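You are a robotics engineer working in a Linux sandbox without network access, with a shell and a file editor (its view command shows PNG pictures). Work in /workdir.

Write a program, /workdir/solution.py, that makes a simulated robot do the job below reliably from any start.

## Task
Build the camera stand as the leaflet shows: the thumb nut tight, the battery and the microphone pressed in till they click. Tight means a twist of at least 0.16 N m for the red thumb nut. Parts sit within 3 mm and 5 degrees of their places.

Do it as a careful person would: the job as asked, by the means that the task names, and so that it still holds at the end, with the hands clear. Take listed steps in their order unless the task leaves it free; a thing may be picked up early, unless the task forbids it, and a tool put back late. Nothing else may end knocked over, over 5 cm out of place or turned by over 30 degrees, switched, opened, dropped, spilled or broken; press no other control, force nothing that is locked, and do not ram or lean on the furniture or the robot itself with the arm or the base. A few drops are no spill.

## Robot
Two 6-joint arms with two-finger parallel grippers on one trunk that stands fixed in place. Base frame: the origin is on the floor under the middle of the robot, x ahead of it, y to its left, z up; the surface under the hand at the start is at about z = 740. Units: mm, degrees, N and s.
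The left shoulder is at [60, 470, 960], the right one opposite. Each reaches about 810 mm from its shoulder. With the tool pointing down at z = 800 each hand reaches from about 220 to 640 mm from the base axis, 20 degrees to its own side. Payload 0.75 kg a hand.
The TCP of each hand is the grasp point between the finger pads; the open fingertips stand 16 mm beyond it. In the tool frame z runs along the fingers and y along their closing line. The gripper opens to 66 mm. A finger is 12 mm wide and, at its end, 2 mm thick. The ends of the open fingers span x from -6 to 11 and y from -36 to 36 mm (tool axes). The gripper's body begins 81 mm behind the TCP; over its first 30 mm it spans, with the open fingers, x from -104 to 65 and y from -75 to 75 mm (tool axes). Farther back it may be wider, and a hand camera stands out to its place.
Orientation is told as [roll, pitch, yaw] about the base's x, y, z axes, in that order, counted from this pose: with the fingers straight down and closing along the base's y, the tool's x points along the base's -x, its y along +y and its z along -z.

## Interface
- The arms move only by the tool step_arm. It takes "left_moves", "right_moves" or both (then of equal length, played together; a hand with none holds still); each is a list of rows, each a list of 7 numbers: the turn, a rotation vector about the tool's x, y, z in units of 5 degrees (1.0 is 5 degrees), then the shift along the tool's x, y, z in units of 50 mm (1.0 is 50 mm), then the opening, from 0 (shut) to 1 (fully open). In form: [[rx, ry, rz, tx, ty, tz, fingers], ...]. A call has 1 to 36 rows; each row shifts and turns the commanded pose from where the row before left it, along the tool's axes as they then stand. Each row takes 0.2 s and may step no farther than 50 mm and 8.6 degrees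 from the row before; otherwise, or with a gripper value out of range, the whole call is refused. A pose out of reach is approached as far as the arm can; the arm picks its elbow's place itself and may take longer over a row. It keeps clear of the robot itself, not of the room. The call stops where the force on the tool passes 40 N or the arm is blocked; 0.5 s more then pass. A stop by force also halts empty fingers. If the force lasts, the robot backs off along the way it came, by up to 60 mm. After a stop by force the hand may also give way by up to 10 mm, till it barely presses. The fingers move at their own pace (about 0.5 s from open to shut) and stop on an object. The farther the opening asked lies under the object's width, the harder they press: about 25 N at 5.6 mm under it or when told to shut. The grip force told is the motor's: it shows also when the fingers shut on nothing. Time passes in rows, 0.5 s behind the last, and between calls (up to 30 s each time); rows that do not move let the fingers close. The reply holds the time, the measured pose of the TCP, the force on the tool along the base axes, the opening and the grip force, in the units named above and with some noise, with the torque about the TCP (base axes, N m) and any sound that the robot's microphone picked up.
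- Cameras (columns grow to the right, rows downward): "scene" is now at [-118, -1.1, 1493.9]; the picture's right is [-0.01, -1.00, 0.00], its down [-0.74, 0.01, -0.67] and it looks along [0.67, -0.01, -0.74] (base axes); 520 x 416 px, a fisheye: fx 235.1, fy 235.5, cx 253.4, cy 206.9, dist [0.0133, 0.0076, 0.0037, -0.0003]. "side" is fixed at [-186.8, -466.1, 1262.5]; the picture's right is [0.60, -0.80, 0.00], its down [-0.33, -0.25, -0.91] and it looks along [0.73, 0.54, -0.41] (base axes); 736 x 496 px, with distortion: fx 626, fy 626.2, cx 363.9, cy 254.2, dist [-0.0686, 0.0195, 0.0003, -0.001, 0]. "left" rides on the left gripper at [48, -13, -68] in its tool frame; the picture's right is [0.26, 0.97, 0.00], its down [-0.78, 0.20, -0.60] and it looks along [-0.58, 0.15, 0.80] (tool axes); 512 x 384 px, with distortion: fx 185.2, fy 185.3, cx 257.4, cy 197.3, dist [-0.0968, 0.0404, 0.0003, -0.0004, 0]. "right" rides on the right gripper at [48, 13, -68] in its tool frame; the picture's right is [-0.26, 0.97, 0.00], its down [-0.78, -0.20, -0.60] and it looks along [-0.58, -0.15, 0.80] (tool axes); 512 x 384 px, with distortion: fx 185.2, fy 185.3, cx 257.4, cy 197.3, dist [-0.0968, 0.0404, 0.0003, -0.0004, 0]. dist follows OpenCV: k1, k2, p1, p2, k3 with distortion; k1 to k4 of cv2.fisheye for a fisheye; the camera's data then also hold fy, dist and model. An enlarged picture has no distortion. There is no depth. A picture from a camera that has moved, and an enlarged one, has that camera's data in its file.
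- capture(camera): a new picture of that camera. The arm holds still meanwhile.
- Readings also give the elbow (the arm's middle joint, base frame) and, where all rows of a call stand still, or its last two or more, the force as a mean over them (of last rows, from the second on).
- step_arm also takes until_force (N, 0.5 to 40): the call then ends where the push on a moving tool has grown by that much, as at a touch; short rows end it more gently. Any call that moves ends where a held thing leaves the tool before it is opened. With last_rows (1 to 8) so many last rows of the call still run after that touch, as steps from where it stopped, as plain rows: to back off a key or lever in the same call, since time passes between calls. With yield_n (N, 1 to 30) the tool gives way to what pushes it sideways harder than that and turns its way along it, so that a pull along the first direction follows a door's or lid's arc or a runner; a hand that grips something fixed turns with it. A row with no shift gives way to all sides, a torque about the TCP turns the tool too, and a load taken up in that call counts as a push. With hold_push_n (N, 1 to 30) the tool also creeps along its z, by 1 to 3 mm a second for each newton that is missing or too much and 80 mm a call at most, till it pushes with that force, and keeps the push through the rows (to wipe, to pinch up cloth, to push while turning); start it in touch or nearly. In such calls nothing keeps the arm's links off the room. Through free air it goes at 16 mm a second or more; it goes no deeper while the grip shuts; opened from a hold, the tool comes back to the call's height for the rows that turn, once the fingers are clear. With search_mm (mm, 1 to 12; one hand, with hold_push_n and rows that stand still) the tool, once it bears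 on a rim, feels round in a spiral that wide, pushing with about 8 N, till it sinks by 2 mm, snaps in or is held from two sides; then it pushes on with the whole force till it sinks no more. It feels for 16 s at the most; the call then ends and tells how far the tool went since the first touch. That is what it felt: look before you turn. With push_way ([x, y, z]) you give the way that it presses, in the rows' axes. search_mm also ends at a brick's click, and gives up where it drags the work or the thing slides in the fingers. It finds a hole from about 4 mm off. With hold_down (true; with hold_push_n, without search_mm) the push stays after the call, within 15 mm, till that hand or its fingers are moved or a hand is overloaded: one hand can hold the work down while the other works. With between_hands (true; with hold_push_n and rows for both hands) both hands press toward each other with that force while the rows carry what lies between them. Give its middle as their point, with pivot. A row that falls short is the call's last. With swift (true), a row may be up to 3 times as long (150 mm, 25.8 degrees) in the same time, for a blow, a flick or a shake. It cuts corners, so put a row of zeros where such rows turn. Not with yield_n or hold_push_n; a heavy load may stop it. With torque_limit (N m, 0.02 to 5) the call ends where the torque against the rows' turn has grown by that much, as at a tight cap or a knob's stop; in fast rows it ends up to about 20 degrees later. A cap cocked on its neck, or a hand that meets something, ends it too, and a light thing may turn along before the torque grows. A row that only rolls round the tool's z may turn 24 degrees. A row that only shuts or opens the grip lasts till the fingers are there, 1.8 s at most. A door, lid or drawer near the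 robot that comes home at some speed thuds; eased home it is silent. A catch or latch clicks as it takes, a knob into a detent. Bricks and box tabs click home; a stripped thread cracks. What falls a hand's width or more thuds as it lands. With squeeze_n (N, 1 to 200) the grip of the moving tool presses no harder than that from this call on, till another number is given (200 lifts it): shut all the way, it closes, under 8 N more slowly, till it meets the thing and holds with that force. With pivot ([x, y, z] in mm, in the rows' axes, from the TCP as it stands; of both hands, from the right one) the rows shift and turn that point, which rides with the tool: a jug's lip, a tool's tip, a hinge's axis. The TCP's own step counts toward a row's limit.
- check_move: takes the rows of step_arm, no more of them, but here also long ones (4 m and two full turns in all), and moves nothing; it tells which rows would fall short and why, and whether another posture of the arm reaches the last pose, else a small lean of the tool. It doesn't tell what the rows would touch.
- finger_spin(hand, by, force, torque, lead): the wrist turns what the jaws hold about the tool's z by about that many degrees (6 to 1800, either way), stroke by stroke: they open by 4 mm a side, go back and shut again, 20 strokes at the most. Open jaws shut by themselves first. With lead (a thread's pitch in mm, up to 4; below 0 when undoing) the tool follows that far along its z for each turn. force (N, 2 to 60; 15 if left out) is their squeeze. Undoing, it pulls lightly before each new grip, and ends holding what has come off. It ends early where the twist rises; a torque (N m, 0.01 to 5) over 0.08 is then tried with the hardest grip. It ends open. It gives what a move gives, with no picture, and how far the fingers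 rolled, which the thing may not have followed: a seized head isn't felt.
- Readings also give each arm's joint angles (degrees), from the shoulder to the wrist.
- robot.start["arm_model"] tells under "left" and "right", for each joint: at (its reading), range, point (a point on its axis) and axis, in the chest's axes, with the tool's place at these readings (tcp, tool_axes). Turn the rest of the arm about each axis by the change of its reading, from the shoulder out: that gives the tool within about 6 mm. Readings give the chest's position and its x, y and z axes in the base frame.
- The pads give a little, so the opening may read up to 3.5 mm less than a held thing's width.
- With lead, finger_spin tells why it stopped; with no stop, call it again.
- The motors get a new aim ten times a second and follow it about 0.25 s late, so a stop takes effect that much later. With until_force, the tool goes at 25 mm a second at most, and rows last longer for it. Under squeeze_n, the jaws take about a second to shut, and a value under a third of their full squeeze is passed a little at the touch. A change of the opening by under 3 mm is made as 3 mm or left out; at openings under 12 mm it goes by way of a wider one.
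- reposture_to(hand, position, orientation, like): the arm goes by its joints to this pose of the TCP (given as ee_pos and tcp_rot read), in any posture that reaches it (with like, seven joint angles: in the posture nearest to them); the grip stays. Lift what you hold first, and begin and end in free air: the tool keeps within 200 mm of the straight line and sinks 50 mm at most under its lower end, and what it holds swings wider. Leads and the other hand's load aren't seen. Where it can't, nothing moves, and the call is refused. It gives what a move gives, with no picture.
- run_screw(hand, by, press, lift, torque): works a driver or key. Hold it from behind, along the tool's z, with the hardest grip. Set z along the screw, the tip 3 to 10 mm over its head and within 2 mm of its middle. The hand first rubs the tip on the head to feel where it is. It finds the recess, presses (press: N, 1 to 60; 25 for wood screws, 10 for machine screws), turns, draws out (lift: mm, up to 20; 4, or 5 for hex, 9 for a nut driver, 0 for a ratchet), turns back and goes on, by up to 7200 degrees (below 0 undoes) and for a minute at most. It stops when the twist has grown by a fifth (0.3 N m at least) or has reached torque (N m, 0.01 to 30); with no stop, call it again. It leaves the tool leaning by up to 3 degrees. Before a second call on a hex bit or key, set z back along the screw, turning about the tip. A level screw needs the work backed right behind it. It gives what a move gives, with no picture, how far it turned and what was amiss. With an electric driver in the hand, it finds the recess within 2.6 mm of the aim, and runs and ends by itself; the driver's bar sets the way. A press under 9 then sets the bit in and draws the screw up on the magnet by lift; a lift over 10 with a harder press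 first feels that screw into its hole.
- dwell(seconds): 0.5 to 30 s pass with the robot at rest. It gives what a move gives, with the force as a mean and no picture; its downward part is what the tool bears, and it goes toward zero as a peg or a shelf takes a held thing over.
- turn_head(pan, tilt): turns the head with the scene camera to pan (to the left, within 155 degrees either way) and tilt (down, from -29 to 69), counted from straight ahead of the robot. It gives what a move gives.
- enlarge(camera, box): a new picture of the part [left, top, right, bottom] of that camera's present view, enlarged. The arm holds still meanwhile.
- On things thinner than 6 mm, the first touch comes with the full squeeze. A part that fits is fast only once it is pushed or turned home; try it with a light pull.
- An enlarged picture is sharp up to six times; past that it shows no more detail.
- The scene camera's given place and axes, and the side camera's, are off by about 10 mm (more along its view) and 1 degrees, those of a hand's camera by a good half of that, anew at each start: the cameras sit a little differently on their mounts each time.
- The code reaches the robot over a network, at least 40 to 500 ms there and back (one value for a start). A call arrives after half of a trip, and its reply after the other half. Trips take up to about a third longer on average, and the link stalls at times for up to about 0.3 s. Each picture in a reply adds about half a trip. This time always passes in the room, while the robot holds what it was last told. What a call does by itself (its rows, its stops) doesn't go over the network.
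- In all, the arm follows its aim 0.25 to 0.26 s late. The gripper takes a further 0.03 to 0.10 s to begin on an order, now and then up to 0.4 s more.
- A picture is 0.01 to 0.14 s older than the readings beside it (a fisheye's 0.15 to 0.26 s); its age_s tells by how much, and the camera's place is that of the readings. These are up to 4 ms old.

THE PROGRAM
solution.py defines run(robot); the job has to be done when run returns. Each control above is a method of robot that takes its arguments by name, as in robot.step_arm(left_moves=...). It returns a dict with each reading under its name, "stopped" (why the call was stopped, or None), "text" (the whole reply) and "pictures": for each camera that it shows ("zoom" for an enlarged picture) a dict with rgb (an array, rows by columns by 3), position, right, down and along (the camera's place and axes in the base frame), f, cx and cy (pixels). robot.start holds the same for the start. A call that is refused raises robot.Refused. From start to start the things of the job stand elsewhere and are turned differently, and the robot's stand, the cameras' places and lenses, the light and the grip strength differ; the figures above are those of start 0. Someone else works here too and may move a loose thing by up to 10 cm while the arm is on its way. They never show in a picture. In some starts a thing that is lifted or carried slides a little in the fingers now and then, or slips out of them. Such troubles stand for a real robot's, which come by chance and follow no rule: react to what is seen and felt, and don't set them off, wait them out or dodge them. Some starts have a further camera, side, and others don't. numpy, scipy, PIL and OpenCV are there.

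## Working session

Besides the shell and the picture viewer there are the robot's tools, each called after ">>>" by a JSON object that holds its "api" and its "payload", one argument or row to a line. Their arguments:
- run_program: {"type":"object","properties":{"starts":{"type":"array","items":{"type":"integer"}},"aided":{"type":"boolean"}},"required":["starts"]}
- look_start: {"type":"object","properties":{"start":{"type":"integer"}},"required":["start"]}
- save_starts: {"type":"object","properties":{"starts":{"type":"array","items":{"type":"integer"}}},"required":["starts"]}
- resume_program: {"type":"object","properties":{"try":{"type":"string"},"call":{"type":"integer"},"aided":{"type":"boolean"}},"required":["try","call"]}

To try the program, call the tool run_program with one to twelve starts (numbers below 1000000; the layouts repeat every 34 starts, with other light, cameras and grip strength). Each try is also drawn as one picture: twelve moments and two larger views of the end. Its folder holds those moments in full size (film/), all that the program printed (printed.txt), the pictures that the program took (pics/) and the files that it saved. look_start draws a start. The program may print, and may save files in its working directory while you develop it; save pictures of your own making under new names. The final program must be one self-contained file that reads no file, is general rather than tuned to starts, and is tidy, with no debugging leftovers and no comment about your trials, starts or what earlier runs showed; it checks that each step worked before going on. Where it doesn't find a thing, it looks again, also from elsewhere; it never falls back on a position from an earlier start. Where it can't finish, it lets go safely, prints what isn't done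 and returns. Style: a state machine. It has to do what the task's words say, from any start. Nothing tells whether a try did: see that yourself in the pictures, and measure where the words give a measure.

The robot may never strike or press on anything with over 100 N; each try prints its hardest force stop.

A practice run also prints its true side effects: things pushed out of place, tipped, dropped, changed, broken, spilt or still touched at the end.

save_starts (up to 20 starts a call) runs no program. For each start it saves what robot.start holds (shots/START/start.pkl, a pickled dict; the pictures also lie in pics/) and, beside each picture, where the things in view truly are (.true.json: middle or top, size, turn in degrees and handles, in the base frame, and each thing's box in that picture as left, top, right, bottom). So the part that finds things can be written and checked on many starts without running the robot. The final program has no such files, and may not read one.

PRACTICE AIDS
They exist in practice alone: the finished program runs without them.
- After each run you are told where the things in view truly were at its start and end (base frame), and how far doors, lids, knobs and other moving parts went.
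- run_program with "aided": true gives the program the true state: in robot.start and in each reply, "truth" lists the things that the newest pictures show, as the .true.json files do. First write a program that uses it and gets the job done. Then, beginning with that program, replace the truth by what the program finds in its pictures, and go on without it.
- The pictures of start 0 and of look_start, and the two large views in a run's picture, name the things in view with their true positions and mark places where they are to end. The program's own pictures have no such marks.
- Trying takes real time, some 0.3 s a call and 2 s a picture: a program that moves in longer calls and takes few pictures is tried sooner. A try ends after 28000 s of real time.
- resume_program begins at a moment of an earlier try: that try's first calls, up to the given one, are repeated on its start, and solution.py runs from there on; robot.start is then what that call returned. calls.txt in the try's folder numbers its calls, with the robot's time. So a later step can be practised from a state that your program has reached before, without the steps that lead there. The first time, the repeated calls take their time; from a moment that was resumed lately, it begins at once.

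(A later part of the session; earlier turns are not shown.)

```bash
cd /workdir && cat src/40_vision.py
```

```text
# ---------------------------------------------------------------- fitting meshes to pictures

def lookup(image, u, v):
    """Interpolated values of an image at arrays of columns and rows."""
    shape = np.shape(u)
    u, v = (np.asarray(a, np.float32).reshape(-1, shape[-1]) for a in (u, v))
    values = cv2.remap(image, u, v, cv2.INTER_LINEAR, borderMode=cv2.BORDER_REPLICATE)
    return values.reshape(shape + image.shape[2:])


def ramp(x, zero, one):
    return np.clip((x - zero) / (one - zero), 0, 1)


def colour_maps(rgb):
    """How well each pixel agrees with each of the kit's colours, after a white balance on the table."""
    image = cv2.GaussianBlur(rgb.astype(np.float32), (0, 0), 0.8)
    pale = image.min(2)
    white = np.median(image[pale >= np.percentile(pale, 85)], 0)
    white = np.clip(white / white.mean(), 0.88, 1.12) * max(white.mean(), 130)
    hue, saturation, value = cv2.split(cv2.cvtColor((image / white).astype(np.float32), cv2.COLOR_RGB2HSV))
    saturation = saturation * value / (value + 0.08)

    def tint(middle, half, least):
        off = np.abs((hue - middle + 180) % 360 - 180)
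        return ramp(off, half + 6, half) * ramp(saturation, 0.6 * least, least)

    plain = ramp(saturation, 0.34, 0.22)
    black = ramp(saturation, 0.45, 0.3) * ramp(value, 0.6, 0.3)
    green, blue = tint(135, 30, 0.22), tint(195, 10, 0.4)
    steel = np.maximum(plain * ramp(value, 0.15, 0.45), 0.5 * np.maximum(black, green))
    return np.array([tint(42, 9, 0.3), green, black, plain * ramp(value, 0.8, 0.92), tint(0, 8, 0.5), tint(26, 8, 0.45),
                     blue, steel, (1 - blue) * (1 - green) * ramp(value, 0.95, 0.7), tint(228, 16, 0.4)], np.float32)


def camera_pose(picture):
    U, _, V = np.linalg.svd(np.c_[picture["right"], picture["down"], picture["along"]])
    return frame(U @ V, picture["position"])


class View:
    """An undistorted picture, with the best known pose of its camera."""

    def __init__(self, picture, pose, nodes=()):
        self.rgb = picture["rgb"]
        self.f, self.centre = picture["f"], np.array([picture["cx"], picture["cy"]]) - 0.5
        self.size = np.array(self.rgb.shape[1::-1])
        self.pose, self.nodes = pose, nodes
        self.hidden = np.zeros(self.rgb.shape[:2], np.uint8)
        tone = cv2.GaussianBlur(np.sqrt(self.rgb.astype(np.float32) + 12) * 16, (0, 0), 0.9)
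        self.dx = cv2.Sobel(tone, cv2.CV_32F, 1, 0, scale=0.125)
        self.dy = cv2.Sobel(tone, cv2.CV_32F, 0, 1, scale=0.125)
        self.grain = max(1.2, 2.5 * float(np.median(np.linalg.norm(self.dx, axis=2))))
        self.maps = {}

    def colours(self):
        return colour_maps(self.rgb)

    def pixels(self, local):
        return local[..., :2] / np.maximum(local[..., 2:], 1.0) * self.f + self.centre

    def project(self, points):
        return self.pixels(apply(inv(self.pose), points))

    def rays(self, uv):
        """Directions, in the camera's axes, through these pixels."""
        xy = (np.asarray(uv, float) - self.centre) / self.f
        return np.concatenate([xy, np.ones(xy.shape[:-1] + (1,))], -1)

    def on_plane(self, uv, z):
        rays = self.rays(uv) @ self.pose[:3, :3].T
        return self.pose[:3, 3] + rays * (z - self.pose[2, 3]) / np.minimum(rays[..., 2:], -1e-3)

    def shows(self, uv, margin=3):
        inside = np.all((uv > margin) & (uv < self.size - 1 - margin), -1)
        ij = np.clip(uv + 0.5, 0, self.size - 1).astype(int)
        return inside & (self.hidden[ij[..., 1], ij[..., 0]] == 0)

    def values(self, maps, layers, uv, elsewhere=0.0):
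        """Values of a stack of maps at these pixels."""
        u, v = (np.clip(uv[..., k] + 0.5, 0, self.size[k] - 1).astype(int) for k in range(2))
        return np.where(self.shows(uv, 0), maps[layers, v, u], elsewhere)

    def unblocked(self, points, bodies):
        """Which of these points no body hides."""
        to_camera = inv(self.pose)
        local = apply(to_camera, points)
        depth = cast(local, [(b.mesh, to_camera @ b.pose) for b in bodies])[0]
        return (depth > 1 - 0.5 / np.maximum(local[:, 2], 1)) & (local[:, 2] > 25)

    def cover(self, mesh, pose, margin):
        """Masks out what a roughly known thing near the camera hides."""
        quads = apply(inv(self.pose) @ pose, mesh.quads)
        mask = np.zeros_like(self.hidden)
        for quad in quads[quads[:, :, 2].max(1) > 1]:
            cv2.fillConvexPoly(mask, np.clip(self.pixels(quad), -20000, 20000).astype(np.int32), 1)
        self.hidden |= cv2.dilate(mask, np.ones((2 * int(margin) + 1,) * 2, np.uint8))

    def looking_for(self, part, bodies):
        """A copy that is blind to the edges of these bodies, and to cloth that may lie over the part."""
        known = np.zeros_like(self.hidden)
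        for body in bodies:
            outline = Outline(self, body, bodies, np.zeros(3), 5000)
            run = 2 * outline.normal[:, ::-1] * [1, -1]
            strokes = np.round(np.stack([outline.uv - run, outline.uv + run], 1)).astype(np.int32)
            cv2.polylines(known, list(strokes), False, 1, 2)
        view = copy.copy(self)
        view.colours, view.maps = self.colours, {}
        view.dx, view.dy = (np.where(known[..., None], 0, d).astype(np.float32) for d in (self.dx, self.dy))
        cloth = self.colours[[colour for colour in (ORANGE, NAVY) if colour != part.colour]].max(0) > 0.6
        cloth = cv2.morphologyEx(cloth.astype(np.uint8), cv2.MORPH_CLOSE, np.ones((7, 7), np.uint8))
        count, labels, stats, _ = cv2.connectedComponentsWithStats(cv2.erode(cloth, np.ones((7, 7), np.uint8)))
        view.hidden = self.hidden | ((stats[:, cv2.CC_STAT_AREA] > 3000) & (np.arange(count) > 0))[labels]
        return view

    def strength(self, across, along):
        g = np.maximum(np.linalg.norm(across, axis=-1) - np.linalg.norm(along, axis=-1), 0)
        return g * g / (g * g + (2 * self.grain) ** 2), g

    def edge_maps(self, reach):
        """For eight directions, how strong an edge lies within about reach pixels."""
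        if reach not in self.maps:
            if reach == 0:
                turns = [(np.float32(np.cos(a)), np.float32(np.sin(a))) for a in np.arange(8) * np.pi / 8]
                maps = [self.strength(c * self.dx + s * self.dy, 1.5 * (c * self.dy - s * self.dx))[0]
                        * (cv2.dilate(self.hidden, np.ones((3, 3), np.uint8)) == 0) for c, s in turns]
            else:
                kernel = cv2.getStructuringElement(cv2.MORPH_ELLIPSE, (reach | 1,) * 2)
                maps = [cv2.GaussianBlur(cv2.dilate(cv2.GaussianBlur(m, (0, 0), 1.0), kernel), (0, 0), 0.6 * reach)
                        for m in self.edge_maps(0)]
            self.maps[reach] = np.array(maps, np.float32)
        return self.maps[reach]


class Body:
    """A mesh at a pose. In a fit it moves with the sum of the twists that nodes names."""

    def __init__(self, mesh, pose, nodes=(), fitted=True):
        self.mesh, self.pose, self.nodes, self.fitted = mesh, pose, nodes, fitted


def scenery(bodies):
    """The bodies of a dict as things that only hide others."""
    return [Body(body.mesh, body.pose, fitted=False) for body in bodies.values()]


class Outline:
    """Points on the edges of one body that one view shows, and how they move with a twist."""

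    def __init__(self, view, body, others, centre, count, whole=False):
        mesh, to_camera = body.mesh, inv(view.pose)
        T = to_camera @ body.pose
        facing = np.sum(apply(T, mesh.quads[:, 0]) * (mesh.normals @ T[:3, :3].T), 1) < 0
        first, second = facing[mesh.sides].T
        edges = np.flatnonzero((first != second) | (mesh.sharp & first))
        ends = apply(T, mesh.ends[edges])
        steps = np.ceil(np.linalg.norm(ends[:, 1] - ends[:, 0], axis=1) / 0.7).astype(int)
        which = np.repeat(np.arange(len(edges)), steps)
        t = (np.arange(len(which)) - np.repeat(np.cumsum(steps) - steps, steps) + 0.5) / steps[which]
        run = (ends[:, 1] - ends[:, 0])[which]
        points = ends[which, 0] + t[:, None] * run
        uv = view.pixels(points)
        tangent = view.pixels(points + run / steps[which, None]) - uv
        usable = (view.shows(uv) | whole) & (points[:, 2] > 25)
        length = np.cumsum(np.linalg.norm(tangent, axis=1) * usable)
        spacing = max(3.0, length[-1] / count) if len(length) else 3.0
        keep = np.flatnonzero(np.diff(np.floor(length / spacing), prepend=0) > 0)
        keep = keep[view.unblocked(apply(view.pose, points[keep]), others)]
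        self.view, self.body, self.spacing = view, body, spacing
        self.edge, self.t, self.uv = edges[which[keep]], t[keep], uv[keep]
        self.normal = unit(tangent[keep][:, ::-1] * [1, -1])
        points = points[keep]
        self.turn = np.round(np.arctan2(self.normal[:, 1], self.normal[:, 0]) * 8 / np.pi).astype(int) % 8
        self.points = apply(view.pose, points)
        flow = np.zeros((len(keep), 2, 3))
        flow[:, 0, 0] = flow[:, 1, 1] = 1
        flow[:, :, 2] = -points[:, :2] / points[:, 2:]
        flow = (flow * view.f / points[:, 2, None, None]) @ to_camera[:3, :3]
        self.flow = np.concatenate([flow, np.radians(np.cross((self.points - centre)[:, None], flow))], 2)

    def peaks(self, reach):
        """Offsets along the normals at which the picture has edges, and their strengths."""
        view, n = self.view, self.normal
        offsets = np.arange(-reach - 1, reach + 2)
        uv = self.uv[:, None] + offsets[:, None] * n[:, None]
        dx = dy = 0
        for side in (-1.5, 0, 1.5):
            at = uv + side * (n[:, ::-1] * [1, -1])[:, None]
            dx = dx + lookup(view.dx, at[..., 0], at[..., 1]) / 3
            dy = dy + lookup(view.dy, at[..., 0], at[..., 1]) / 3
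        nx, ny = n[:, 0, None, None], n[:, 1, None, None]
        strength, g = view.strength(nx * dx + ny * dy, nx * dy - ny * dx)
        before, middle, after = g[:, :-2], g[:, 1:-1], g[:, 2:]
        top = (middle > before) & (middle >= after) & view.shows(uv[:, 1:-1], 1)
        fraction = 0.5 * (before - after) / np.minimum(before - 2 * middle + after, -1e-6)
        strength = strength[:, 1:-1] * top * (middle / (middle + 15)) ** 0.3
        best = np.argsort(-strength, 1)[:, :6]
        return (np.take_along_axis(offsets[1:-1] + fraction * top, best, 1), np.take_along_axis(strength, best, 1))


class Fit:
    """Moves bodies and cameras, within a prior, until the meshes' edges lie on the pictures' edges."""

    def __init__(self, views, bodies, priors, centre, count=350):
        self.views, self.bodies, self.centre, self.count = views, bodies, np.array(centre, float), count
        self.slots = {name: slice(6 * i, 6 * i + 6) for i, name in enumerate(priors)}
        self.prior = np.zeros((6 * len(priors),) * 2)
        for name, covariance in priors.items():
            self.prior[self.slots[name], self.slots[name]] = covariance + np.eye(6) * 1e-8
        self.things = views + bodies
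        self.start = [thing.pose for thing in self.things]
        self.x, self.covariance = np.zeros(len(self.prior)), self.prior
        self.support = {}

    def mixer(self, nodes):
        M = np.zeros((6, len(self.x)))
        for name in nodes:
            if name in self.slots:
                M[:, self.slots[name]] += np.eye(6)
        return M

    def motion(self, name):
        return twist(self.x[self.slots[name]], self.centre)

    def set(self, x):
        self.x = x
        for thing, pose in zip(self.things, self.start):
            for name in reversed(thing.nodes):
                if name in self.slots:
                    pose = self.motion(name) @ pose
            thing.pose = pose

    def outlines(self, count, moving=None):
        found = []
        for view in self.views:
            for body in self.bodies:
                M = self.mixer(body.nodes) - self.mixer(view.nodes)
                if body.fitted and (M if moving is None else M[:, self.slots[moving]]).any():
                    outline = Outline(view, body, self.bodies, self.centre, count)
                    if len(outline.uv) > 3:
                        outline.flow = outline.flow @ M
                        found.append(outline)
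        return found

    def search(self, name, tries=1500):
        """Coarse-to-fine random search of one twist's prior; gives a few distinct best guesses."""
        outlines, slot = self.outlines(self.count // 3, name), self.slots[name]
        if not outlines:
            return [self.x]
        rng = np.random.default_rng(0)
        root = np.linalg.cholesky(self.prior[slot, slot])
        flows = [(o.flow[:, :, slot] @ root).astype(np.float32) for o in outlines]
        blur = max(np.sqrt(np.mean(np.sum(flow ** 2, (1, 2)))) for flow in flows)
        start = np.linalg.solve(root, self.x[slot])
        z, scale = start[None], 1.2
        while True:
            reach = int(np.clip(2 ** np.round(np.log2(blur * scale / 3)), 1, 16))
            noise = scale * rng.standard_normal((tries, 6))
            noise[:len(z)] = 0
            z = z[np.arange(tries) % len(z)] + noise
            moves = (z - start).astype(np.float32)
            score = -0.5 * np.sum(z * z, 1) * (0.6 if reach < 3 else 0.15)
            for o, flow in zip(outlines, flows):
                u, v = (np.clip(o.uv[:, k] + 0.5 + moves @ flow[:, k].T, 0, o.view.size[k] - 1).astype(int)
                        for k in range(2))
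                score += o.view.edge_maps(reach)[o.turn, v, u].sum(1) * min(o.spacing, 12) / 8
            z = z[np.argsort(-score)]
            if blur * scale < 2.5:
                break
            z, scale = z[:40], scale * 0.6
        across = np.concatenate([np.einsum("nk,nkp->np", o.normal, flow) for o, flow in zip(outlines, flows)])
        best = [z[0]]
        for guess in z[1:300]:
            if len(best) < 3 and min(np.sqrt(np.mean((across @ (guess - b)) ** 2)) for b in best) > 2.5:
                best.append(guess)
        guesses = np.tile(self.x, (len(best), 1))
        guesses[:, slot] = np.array(best) @ root.T
        return guesses

    def refine(self, widths):
        """Matches edges within ever narrower widths (pixels); gives a score of the result."""
        outlines = self.outlines(self.count)
        self.support = {}
        if not outlines:
            return 0.0
        J = np.concatenate([np.einsum("nk,nkp->np", o.normal, o.flow) for o in outlines])
        offset, strength = (np.concatenate(a) for a in zip(*[o.peaks(int(2.5 * widths[0]) + 2) for o in outlines]))
        worth = np.concatenate([np.full(len(o.uv), min(o.spacing, 12) / 12) for o in outlines])
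        stiffness, step = np.linalg.inv(self.prior), np.zeros(len(self.x))
        for width in np.repeat(widths, 3):
            miss = offset - (J @ step)[:, None]
            match = strength * np.exp(-0.5 * (miss / width) ** 2)
            weight = match / (match.sum(1, keepdims=True) + 0.12) * worth[:, None] / max(width, 1.0) ** 2
            H = J.T @ (J * weight.sum(1)[:, None]) + stiffness
            step = step + np.linalg.solve(H, J.T @ np.sum(weight * miss, 1) - stiffness @ (self.x + step))
        self.set(self.x + step)
        self.covariance = np.linalg.inv(H)
        hits = np.minimum(1.5 * np.max(strength * np.exp(-0.5 * (miss / 1.2) ** 2), 1), 1)
        for o, part in zip(outlines, np.split(hits, np.cumsum([len(o.uv) for o in outlines]))):
            self.support[o.view, o.body] = (part.sum() * o.spacing, len(part) * o.spacing)
        return float(np.sum(hits * worth)) - 0.5 * self.x @ stiffness @ self.x

    def solve(self, *searched):
        """Searches for the named twists one after the other, and refines all together."""
        for name in searched:
            results = []
            for guess in self.search(name):
                self.set(guess)
                results.append((self.refine((3.0, 2.0, 1.4)), self.x))
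            self.set(max(results, key=lambda result: result[0])[1])
        self.refine((2.0, 1.4, 1.0))
        self.refine((1.2, 0.8))
        return self

    def found(self, name):
        """A twist that was fitted, and its covariance."""
        return self.x[self.slots[name]], self.covariance[self.slots[name], self.slots[name]]

    def matched(self, body=None, view=None):
        """The share of a body's visible edges that lie on an edge, and their length in pixels."""
        found = [s for (v, b), s in self.support.items() if body in (None, b) and view in (None, v)]
        hit, length = np.sum(found, 0) if found else (0.0, 0.0)
        return hit / max(length, 1.0), hit
```

```bash
cd /workdir && cat src/50_find.py
```

```text
# ---------------------------------------------------------------- finding things

BOARD = Body(board_mesh(), np.eye(4))
TABLE = 740.0
ZONE = (-240, 280, -540, 540)


def find_board(view, bodies):
    """Moves a view from the base frame into the board's frame; tells whether it shows the board."""
    green = cv2.morphologyEx((view.colours[GREEN] > 0.5).astype(np.uint8), cv2.MORPH_OPEN, np.ones((2, 2), np.uint8))
    joined = cv2.morphologyEx(green, cv2.MORPH_CLOSE, np.ones((9, 9), np.uint8))
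    count, labels, stats, _ = cv2.connectedComponentsWithStats(joined)
    if count < 2:
        return False
    rows, columns = np.nonzero(labels == 1 + np.argmax(stats[1:, cv2.CC_STAT_AREA]))
    points = view.on_plane(np.c_[columns, rows], TABLE + MAT)[:, :2].astype(np.float32)
    (x, y), (a, b), yaw = cv2.minAreaRect(points)
    yaw = (yaw + (90 if a > b else 0) + 90) % 180 - 90
    view.pose = inv(frame(rot_z(yaw), (x, y, TABLE))) @ view.pose
    view.nodes = ("scene",)
    fit = Fit([view], bodies, {"scene": spread(15, 1.5)}, np.zeros(3), count=700).solve("scene")
    return fit.matched()[0] > 0.4


def likelihood(part, pose):
    """Less than 1 for a pose that the part would hardly keep, or that reaches into the board's fittings."""
    points = apply(pose, part.skin)
    inside = np.mean(points[:, 2] < ground(points) - 2)
    lean = np.abs(angle_between(pose[2, :3], UP) - np.degrees(np.arccos(part.ups[:part.steady, 2]))).min()
    return ramp(inside, 0.5, 0.2) * (1 - 0.15 * ramp(lean, 12, 40) - 0.3 * ramp(lean, 60, 75) * part.round)


def rough_guesses(part, view, zone):
    """Slides the part's resting poses over the table; gives (score, pose) where they suit the picture."""
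    step = 4.0 + part.radius / 30
    spots = np.stack(np.meshgrid(np.arange(*zone[:2], step), np.arange(*zone[2:], step), [0.0]), -1).reshape(-1, 3)
    spots = spots[(spots[:, 0] < 175) | (np.abs(spots[:, 1]) > 260) | (spots[:, 0] < 205) & (np.abs(spots[:, 1]) > 140)]
    spots[:, 2] = floor(spots)
    to_camera = inv(view.pose)
    local = apply(to_camera, spots + min(part.anchor[2], 15) * UP)
    uv = view.pixels(local)
    scale = view.f / np.median(local[view.shows(uv), 2]) if view.shows(uv).any() else 1.0
    if part.colour == STEEL:
        lure = cv2.blur(view.edge_maps(0).max(0), (int(scale * min(part.radius, 70) * 2) + 1,) * 2) * 6
    else:
        lure = cv2.blur(view.colours[part.colour], (int(scale * 24) + 1,) * 2)
    if part.colour == ORANGE:
        lure *= ramp(cv2.blur(view.colours[ORANGE], (int(scale * 110) + 1,) * 2), 0.6, 0.35)
    keep = (view.values(lure[None], 0, uv) > 0.2) & (local[:, 2] > 60)
    spots, local = spots[keep], local[keep]
    cells = np.unique(np.round(local[:, :2] / local[:, 2:] / 0.4), axis=0, return_inverse=True)[1].ravel()
    found = []
    for cell in np.unique(cells):
        here = spots[cells == cell]
        middle = here.mean(0)
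        middle[2] = floor(middle)
        moves = ((here - middle) @ to_camera[:3, :3].T).astype(np.float32)[:, None]
        reach = int(np.clip(2 ** np.round(np.log2(view.f / apply(to_camera, middle)[2] * step * 0.8)), 2, 16))
        edges = view.edge_maps(reach) - 0.5 * view.edge_maps(reach).mean(0)
        for up in part.ups:
            for yaw in part.yaws(up, 360 / np.ceil(part.radius * 0.7)):
                body = Body(part.mesh, part.lying(up, yaw, *middle[:2]))
                outline = Outline(view, body, [body], middle, 60, whole=True)
                dabs = apply(body.pose, part.dabs)
                seen = np.flatnonzero(view.unblocked(dabs, [body]))[::2]
                if len(outline.points) < 10 or len(seen) < 5:
                    continue
                at = view.pixels(apply(to_camera, dabs[seen]).astype(np.float32) + moves)
                colour = view.values(view.colours, part.dab_colours[seen], at, 0.3).mean(1)
                good = np.flatnonzero(colour >= 0.6 * colour.max())
                at = view.pixels(apply(to_camera, outline.points).astype(np.float32) + moves[good])
                score = (view.values(edges, outline.turn, at, 0.1).mean(1) + 0.1) * colour[good]
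                for _ in range(3):
                    best = np.argmax(score)
                    pose = shift(*(here[good[best]] - middle)) @ body.pose
                    found.append((score[best] * likelihood(part, pose), pose))
                    score[np.linalg.norm(here[good] - here[good[best]], axis=1) < 30] = 0
    return found


def colour_match(part, pose, views, others):
    """How well the colours agree where the part shows, and the largest share of it that one view shows."""
    body, dabs = Body(part.mesh, pose), apply(pose, part.dabs)
    values, colours, halo, share = [np.zeros(0)], [np.zeros(0, int)], [0.0], 0.0
    for view in views:
        uv = view.project(dabs)
        facing = view.unblocked(dabs, [body])
        seen = facing & view.shows(uv) & view.unblocked(dabs, others)
        values.append(view.values(view.colours, part.dab_colours[seen], uv[seen]))
        colours.append(part.dab_colours[seen])
        share = max(share, seen.sum() / max(facing.sum(), 1))
        if part.colour in (RED, ORANGE, BLUE):
            rim = cv2.convexHull(uv.astype(np.float32))[:, 0]
            halo.append(view.values(view.colours, part.colour, rim + 0.4 * (rim - rim.mean(0))).mean())
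    values, colours = np.concatenate(values), np.concatenate(colours)
    if not len(values):
        return 0.0, 0.0
    return np.average(values, weights=np.bincount(colours)[colours] ** -0.5) * (1 - max(halo)), share


def set_down(part, pose, eye):
    """Slides a pose along the line of sight till the part rests on the table or the board."""
    ray = part.middle(pose) - eye
    for _ in range(2):
        points = apply(pose, part.skin)
        pose = shift(*(ray / ray[2] * np.quantile(floor(points) - points[:, 2], 0.995))) @ pose
    return pose


def laid_flat(part, pose, eye):
    """The pose put right, if the part seems to lie on a steady side and on even ground; else None."""
    ups = np.concatenate([apply(T, part.ups[:part.steady]) for T in part.twins]) @ pose[:3, :3].T
    up = ups[np.argmax(ups[:, 2])]
    flat = set_down(part, twist(np.r_[0, 0, 0, log_rot(rot_between(up, UP))], part.middle(pose)) @ pose, eye)
    even = np.ptp(floor(apply(flat, part.skin))) == 0
    return flat if even and angle_between(up, UP) < 12 and gap(pose, flat)[0] < 20 else None


def label_up(part, pose, views, others):
    """Turns the battery's pose about its long axis so that its z points out of the printed side."""
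    patch = np.array(list(itertools.product(np.linspace(-17, 17, 40), np.linspace(-5, 5, 12), [26.2])))
    poses = [pose @ twist(np.array([0, 0, 0, 90.0 * k, 0, 0]), part.anchor) for k in range(4)]
    ink = np.zeros(4)
    for k, turned in enumerate(poses):
        points, contrasts = apply(turned, patch), []
        for view in views:
            uv = view.project(points)
            red, green, blue = lookup(view.rgb, *uv.T).astype(float).T
            seen = view.shows(uv) & view.unblocked(points, others) & (red > green) & (red > blue)
            if seen.mean() > 0.6 and angle_between(turned[:3, 2], view.pose[:3, 3] - points[0]) < 65:
                contrasts.append(1 - np.percentile(red[seen], 8) / np.percentile(red[seen], 70))
        ink[k] = (np.mean(contrasts) if contrasts else 0.14) + 0.03 * turned[2, 2]
    return poses[np.argmax(ink)]


def weigh(part, pose, views, others, doubt):
    """Fits the part near pose; gives how well it then suits the pictures (0 to 1), and its pose."""
    views = [view for view in views if view.shows(view.project(apply(pose, part.dabs))).mean() > 0.2]
    body = Body(part.mesh, pose, ("part",))
    fit = Fit(views, [body] + others, {"part": doubt}, part.middle(pose), count=160).solve("part")
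    colour, share = colour_match(part, body.pose, views, others)
    return fit.matched(body)[0] * colour * min(1.0, share / 0.5), body.pose


def find(part, views, others, zone=ZONE, barred=()):
    """Looks for a part anywhere in a zone; gives how well the best guess suits the pictures, and its pose."""
    guesses = sorted((g for view in views for g in rough_guesses(part, view, zone)), key=lambda g: -g[0])
    tried, results = [], [(0.0, None)]
    for score, pose in guesses:
        near = [p for p in tried if np.linalg.norm(part.middle(p) - part.middle(pose)) < 20]
        if len(tried) == 12 or score < 0.45 * guesses[0][0]:
            break
        if len(near) > 5 or any(gap(p, part.nearest_twin(pose, p))[1] < 25 for p in near) \
                or any(np.linalg.norm(part.middle(pose) - spot) < 25 for spot in barred):
            continue
        tried.append(pose)
        score, pose = weigh(part, pose, views, others, spread((4, 4, 3), min(10.0, 400 / part.radius)))
        if views[0].nodes == ("scene",):
            pose = set_down(part, pose, views[0].pose[:3, 3])
        results.append((score * likelihood(part, pose), pose))
    score, pose = max(results, key=lambda result: result[0])
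    if pose is not None and part.name == "battery":
        pose = label_up(part, pose, views, others)
    return score, pose
```

```bash
cd /workdir && cat src/60_arm.py
```

```text
# ---------------------------------------------------------------- the arms
# Joints: waist, shoulder, elbow, forearm roll, wrist pitch, wrist roll.

UPPER_ARM, FOREARM, HAND = 305.85, 300.0, 199.72
TOOL_AXES = np.array([[0, 0, 1.0], [0, 1, 0], [-1, 0, 0]])
JOINT_RANGE = np.array([[-60, -90, 30, -150, 14, -168], [130, 64, 160, 150, 118, 168]], float)
STIFFNESS = np.array([43, 265, 227, 20, 37, 10.4])
# How far a joint trails its aim: by friction, by friction per metre of lever, and by sag per metre of lever.
DRAG = np.array([0.11, 0.02, 0.02, 0.06, 0.1, 0.07])
LOAD_DRAG = np.array([0, 1.5, 0.85, 0, 0, 0])
SAG = np.array([0, 2.6, 1.6, 7.2, 0.8, 0])
# How exactly a joint makes a small step, and the errors of a pose that weigh alike.
STEP_SCATTER = np.array([0.09, 0.2, 0.12])
TOLERANCE = np.array([0.4, 0.4, 1.0, 0.55, 0.55, 0.55])
# The motors ignore turns of the tool below about half a degree, so every other row rolls by this much.
FLICK = np.array([0, 0, 0, 0, 0, 0.8])
FULL_OPENING = 66.0
PINCH = np.array([3.5, 0.0, 8.0])


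class Setback(Exception):
    """A step did not work out; the job goes on from a fresh look at the table."""


class Linkage:
    """The nominal geometry of one arm, in the base frame."""

    def __init__(self, side):
        self.signs = np.array([side, 1, 1, side, 1, side])
        self.shoulder = np.array([60.0, -470.0 * side, 960.0])

    def links(self, q):
        """Elbow, wrist and tool pose."""
        q = np.asarray(q, float) * self.signs
        waist = rot_z(q[..., 0])
        elbow = self.shoulder + UPPER_ARM * (waist @ rot_y(q[..., 1] - 78.77))[..., 0]
        forearm = waist @ rot_y(q[..., 1] + q[..., 2] - 90)
        wrist = elbow + FOREARM * forearm[..., 0]
        R = forearm @ rot_x(q[..., 3]) @ rot_y(q[..., 4]) @ rot_x(q[..., 5]) @ TOOL_AXES
        return elbow, wrist, frame(R, wrist + HAND * R[..., 2])

    def forward(self, q):
        return self.links(q)[2]

    def inverse(self, T):
        """Joints for a tool pose, elbow up; the arm is nearly straight where the pose is too far off."""
        x, y, z = np.moveaxis(T[..., :3, 3] - HAND * T[..., :3, 2] - self.shoulder, -1, 0)
        out = np.hypot(x, y)
        bend = np.arccos(np.clip((out ** 2 + z ** 2 - UPPER_ARM ** 2 - FOREARM ** 2) / (2 * UPPER_ARM * FOREARM),
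                                 -1, 0.997))
        rise = np.arctan2(z, out) + np.arctan2(FOREARM * np.sin(bend), UPPER_ARM + FOREARM * np.cos(bend))
        waist, bend, rise = np.degrees([np.arctan2(y, x), bend, rise])
        M = np.swapaxes(rot_z(waist) @ rot_y(bend - rise), -1, -2) @ T[..., :3, :3] @ TOOL_AXES.T
        wrist = np.degrees([np.arctan2(M[..., 1, 0], -M[..., 2, 0]), np.arccos(np.clip(M[..., 0, 0], -1, 1)),
                            np.arctan2(M[..., 0, 1], M[..., 0, 2])])
        return np.stack([waist, 78.77 - rise, bend + 11.23, *wrist], -1) * self.signs

    def rates(self, q, point):
        """Metres that a point of the tool moves, along x, y and z, per radian of each joint."""
        T = self.forward(np.asarray(q)[..., None, :] + 0.01 * np.r_[np.zeros((1, 6)), np.eye(6)])
        places = T[..., :3, :3] @ np.asarray(point, float) + T[..., :3, 3]
        return (places[..., 1:, :] - places[..., :1, :]) / np.radians(10)

    def levers(self, q):
        """The levers with which the hand's weight acts on the joints."""
        return self.rates(q, (0, 0, -130))[..., 2]


class Calibration:
    """A Kalman estimate of where the tool truly is in the world, given the joint readings.

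    Its errors: joint offsets, joint sag, a twist of the arm's foot, and a rest that holds only nearby.
    """
    NEARBY = np.array([1.5, 1.5, 1.5, 0.5, 0.5, 0.5])

    def __init__(self, linkage):
        self.linkage, self.base = linkage, np.eye(4)
        self.errors = np.zeros(24)
        self.doubt = np.diag(np.r_[1, 1, 1.2, 2.5, 2, 1.5, 0, 1, 1, 4, 4, 0, 9, 9, 9, 0.8, 0.8, 0.8, self.NEARBY] ** 2)

    def bias(self, q, errors):
        return errors[:6] + errors[6:12] * self.linkage.levers(q)

    def ends(self, errors):
        return self.base @ twist(errors[12:18], self.linkage.shoulder), twist(errors[18:], np.zeros(3))

    def pose(self, q, errors=None):
        errors = self.errors if errors is None else errors
        foot, tip = self.ends(errors)
        return foot @ self.linkage.forward(q + self.bias(q, errors)) @ tip

    def joints(self, T, exact=True):
        foot, tip = self.ends(self.errors)
        true = self.linkage.inverse(inv(foot) @ T @ inv(tip))
        q = true - self.errors[:6]
        for _ in range(2 * exact):
            q = true - self.bias(q, self.errors)
        return q

    def forecast(self, q, centre):
        """How the tool's twist about centre depends on the errors, and its covariance."""
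        T = self.pose(q)
        H = np.array([twist_between(T, self.pose(q, self.errors + 0.01 * e), centre) for e in np.eye(24)]).T * 100
        return H, H @ self.doubt @ H.T + spread(0.1, 0.03)

    def learn(self, H, before, x, after):
        """Takes in a fit that found the twist x and narrowed its covariance from before to after."""
        gain = self.doubt @ H.T @ np.linalg.inv(before)
        self.errors = self.errors + gain @ x
        self.doubt = self.doubt - gain @ (before - after) @ gain.T

    def moved(self, degrees):
        keep = np.r_[np.ones(18), np.full(6, np.exp(-degrees / 60))]
        self.errors = self.errors * keep
        self.doubt = self.doubt * np.outer(keep, keep)
        self.doubt[18:, 18:] += np.diag(self.NEARBY ** 2 * (1 - keep[-1] ** 2) + self.NEARBY ** 2 * 0.01)


class Arm:
    """Moves one soft arm to poses in the world, leading its joints by their friction and sag."""

    def __init__(self, rig, name):
        self.rig, self.name, self.side = rig, name, -1 if name == "left" else 1
        self.linkage = Linkage(self.side)
        self.calibration = Calibration(self.linkage)
        self.q, self.trim = None, np.zeros(6)
        self.read(rig.robot.start)
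        self.lose_aim()
        self.opening = FULL_OPENING
        self.camera = inv(self.told) @ camera_pose(rig.lens[name])
        self.mount_error = np.eye(4)
        self.parked = False

    def read(self, reply):
        R = Rotation.from_euler("xyz", reply[self.name + "_tcp_rot"], degrees=True).as_matrix()
        self.told = frame(R @ np.diag([-1.0, 1, -1]), reply[self.name + "_ee_pos"])
        self.width, self.force = reply[self.name + "_width"], np.array(reply[self.name + "_force"])
        self.torque = np.array(reply[self.name + "_torque"])
        before, self.q = self.q, self.linkage.inverse(self.told)
        travel = 0.0 if before is None else np.abs(self.q - before).max()
        if travel > 0.5:
            self.calibration.moved(travel)
            self.trim *= np.exp(-travel / 150)

    @property
    def pose(self):
        return self.calibration.pose(self.q)

    def joints(self, T):
        return self.calibration.joints(T)

    def jacobian(self, point):
        """The twist about a point of the tool per degree of each joint."""
        poses = self.calibration.pose(self.q + 0.01 * np.r_[np.zeros((1, 6)), np.eye(6)])
        return np.array([twist_between(poses[0], T, apply(poses[0], point)) for T in poses[1:]]).T * 100

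    def drag(self, q):
        return DRAG + LOAD_DRAG * np.abs(self.linkage.levers(q))

    def at_ease(self, q):
        """The aim that holds the joints at q, with their friction idle."""
        return q + SAG * self.linkage.levers(q) + self.trim

    def strain(self, force, point, q=None):
        """How far the joints give when a point of the tool presses with this force."""
        return np.degrees(self.linkage.rates(self.q if q is None else q, point) @ force / STIFFNESS)

    def command(self, aims, **options):
        """Sends the aim through these joint positions."""
        self.rest, rows = np.array(aims[-1]), []
        for T in self.linkage.forward(aims + np.outer(np.arange(len(aims))[::-1] % 2, -FLICK * self.side)):
            start = self.aim
            distance, angle = gap(start, T)
            count = int(max(distance / 48, angle / 8.3)) + 1
            for k in range(count):
                following = blend(start, T, (k + 1) / count)
                D, self.aim = inv(self.aim) @ following, following
                rows.append([float(a) for a in (*log_rot(D[:3, :3]) / 5, *D[:3, 3] / 50, self.opening / FULL_OPENING)])
        self.parked = False
        for k in range(0, len(rows), 36):
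            reply = self.rig.call("step_arm", **{self.name + "_moves": rows[k:k + 36]}, **options)
            if reply["stopped"]:
                self.lose_aim()
                raise Setback(f"the {self.name} arm was stopped: {reply['stopped']}")

    def lose_aim(self):
        self.rest = self.at_ease(self.q)
        self.aim, self.aim_known = self.linkage.forward(self.rest), False

    def regain_aim(self):
        """Makes the commanded pose known again; needs free air."""
        if not self.aim_known:
            angles = Rotation.from_matrix(self.aim[:3, :3] @ np.diag([-1.0, 1, -1])).as_euler("xyz", degrees=True)
            self.rig.call("reposture_to", hand=self.name, position=self.aim[:3, 3].tolist(),
                          orientation=angles.tolist(), like=np.insert(self.q, 2, 0).tolist())
            self.aim_known = True

    def follow(self, path, speed=25.0):
        """Moves along joint positions, gently at both ends, by at most about speed mm a row."""
        path = np.vstack([self.q, path])
        places = self.linkage.forward(path)[:, :3, 3]
        steps = np.maximum(np.linalg.norm(np.diff(places, axis=0), axis=1), 4 * np.abs(np.diff(path, axis=0)).max(1))
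        along = np.r_[0, np.cumsum(steps + 1e-6)]
        t = np.linspace(0, 1, int(1.5 * along[-1] / speed) + 3)
        path = np.array([np.interp(along[-1] * t * t * (3 - 2 * t), along, joint) for joint in path.T]).T
        way, ways = np.zeros(6), []
        for change in np.diff(path, axis=0):
            way = np.clip(way + change / 0.05, -1, 1)
            ways.append(way)
        path, ways = np.r_[path[1:], path[[-1, -1, -1]]], np.r_[ways, [way, 0 * way, 0 * way]]
        self.command(self.at_ease(path) + ways * self.drag(path))

    def line(self, goal, speed=12.0):
        """Moves the tool straight to a pose."""
        start = self.pose
        distance, angle = gap(start, goal)
        count = int(max(distance / 8, angle / 3)) + 1
        path = self.joints(np.array([blend(start, goal, (k + 1) / count) for k in range(count)]))
        if np.abs(np.diff(np.vstack([self.q, path]), axis=0)).max() > 45 or path[:, 1].max() > 69:
            raise Setback(f"the {self.name} arm cannot go straight on")
        self.follow(path, speed)

    def error(self, goal, point):
        return twist_between(self.pose, goal, apply(self.pose, point))

    def correction(self, error, point):
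        """The joint step that best makes up for an error; it spares the coarse joints where it can."""
        J, wanted, steps = self.jacobian(point) / TOLERANCE[:, None], error / TOLERANCE, []
        for coarse in itertools.product((0, 1), repeat=3):
            step = np.linalg.lstsq(J * np.r_[coarse, 1, 1, 1], wanted, rcond=1e-3)[0] * np.r_[coarse, 1, 1, 1]
            steps.append((np.sum((wanted - J @ step) ** 2) + np.sum((J[:, :3] * STEP_SCATTER * coarse) ** 2), step))
        return min(steps, key=lambda entry: entry[0])[1]

    def nudge(self, step):
        """Turns the joints by a small step: their aim overshoots by their friction and comes back."""
        rest = self.rest + step
        self.command([rest + np.clip(step / 0.05, -1, 1) * self.drag(self.q)] * 2 + [rest] * 2)

    def settle(self, goal, point=PINCH, slack=1.0):
        """Nudges the joints till a point of the tool, in free air, stands as it would at a nearby pose."""
        lag = np.zeros(3)
        for _ in range(8):
            error = self.error(goal, point)
            if np.all(np.abs(error) < slack * TOLERANCE * [1, 1, 1.5, 1.3, 1.3, 1.3]):
                break
            step = self.correction(error * min(0.8, 4 / np.linalg.norm(error[:3])), point)
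            lag += (self.jacobian(point) @ step - error)[:3]
            self.nudge(step)
            lag += self.error(goal, point)[:3]
            if np.linalg.norm(lag) > 6:
                self.ease()
                return
        self.trim = np.clip(self.trim + self.rest - self.at_ease(self.q), -1, 1)

    def move(self, goal, point=PINCH, slack=1.0):
        """Takes a point of the tool to where it is at a pose; a light touch ends the move early."""
        if np.any(np.abs(self.error(goal, point)) > 3):
            self.line(goal)
        if np.linalg.norm(self.error(goal, point)[:3]) > 8:
            raise Setback(f"something is in the way of the {self.name} hand")
        self.settle(goal, point, slack)

    def downward(self, point):
        """The joint step that lowers a point of the tool by a millimetre, and the lead that it takes."""
        step = np.linalg.lstsq(self.jacobian(point), [0, 0, -1, 0, 0, 0], rcond=1e-3)[0]
        return step, np.clip(step / 0.03, -1, 1) * self.drag(self.q)

    def steer(self, error, point):
        """The step of the wrist's joints that makes up for a sideways error."""
        weights = np.array([1, 1, 0, 0.5, 0.5, 1]) / TOLERANCE
        J = self.jacobian(point)[:, 3:] * weights[:, None]
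        return np.r_[0, 0, 0, np.linalg.lstsq(J, error * weights, rcond=1e-3)[0]]

    def ease(self):
        self.command([self.at_ease(self.q)] * 2)

    def grip(self, opening, **options):
        self.opening = float(np.clip(opening, 0, FULL_OPENING))
        self.command([self.rest] * 4, **options)


class Rig:
    """The robot: passes the readings of each call on to the arms, and takes the pictures."""

    def __init__(self, robot):
        self.robot, self.lens, self.clicked = robot, robot.start["pictures"], False
        self.arms = [Arm(self, "left"), Arm(self, "right")]
        self.base, self.scene = np.eye(4), None

    def call(self, control, **arguments):
        try:
            reply = getattr(self.robot, control)(**arguments)
        except self.robot.Refused as refusal:
            raise Setback(f"{control} was refused: {refusal}") from refusal
        for arm in self.arms:
            arm.read(reply)
        heard = [line for line in reply["text"].splitlines() if line.startswith("heard")]
        self.clicked |= any(word in line for line in heard for word in ("snap", "click"))
        return reply

    def face_table(self):
        self.call("turn_head", pan=0, tilt=45)
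        self.scene = self.robot.capture(camera="scene")["pictures"]["scene"]

    def enlarged(self, camera, uv=None):
        """An undistorted picture of what lies at these pixels, or of all that the camera sees."""
        size = np.array(self.lens[camera]["rgb"].shape[1::-1])
        low, high = np.zeros(2), size
        if uv is not None:
            shape = size / size[0] if camera != "scene" else np.ones(2)
            half = shape * np.clip((np.ptp(uv, axis=0) / shape).max(), size[0] / 6, size[1]) / 2
            middle = np.clip((uv.min(0) + uv.max(0)) / 2, half, size - half)
            low, high = middle - half, middle + half
        return self.robot.enlarge(camera=camera, box=[int(a) for a in (*low, *high)])["pictures"]["zoom"]

    def scene_view(self, points):
        """The head camera's view of these points of the world."""
        local = apply(inv(self.base @ camera_pose(self.scene)), points)
        off_axis = np.arctan2(np.linalg.norm(local[:, :2], axis=1), local[:, 2])
        uv = unit(local[:, :2]) * off_axis[:, None] * self.scene["f"] + [self.scene["cx"], self.scene["cy"]]
        picture = self.enlarged("scene", uv)
        return View(picture, self.base @ camera_pose(picture), ("scene",))

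    def hand_view(self, arm, points=None):
        """A hand camera's view of these points of the tool's frame; its pose is in that frame, too."""
        uv = None
        if points is not None:
            lens = self.lens[arm.name]
            local = apply(inv(arm.mount_error @ arm.camera), points)
            uv = local[:, :2] / np.maximum(local[:, 2:], 20) * lens["f"] + [lens["cx"], lens["cy"]]
        picture = self.enlarged(arm.name, uv)
        return View(picture, arm.mount_error @ inv(arm.told) @ camera_pose(picture), ("hand",))
```

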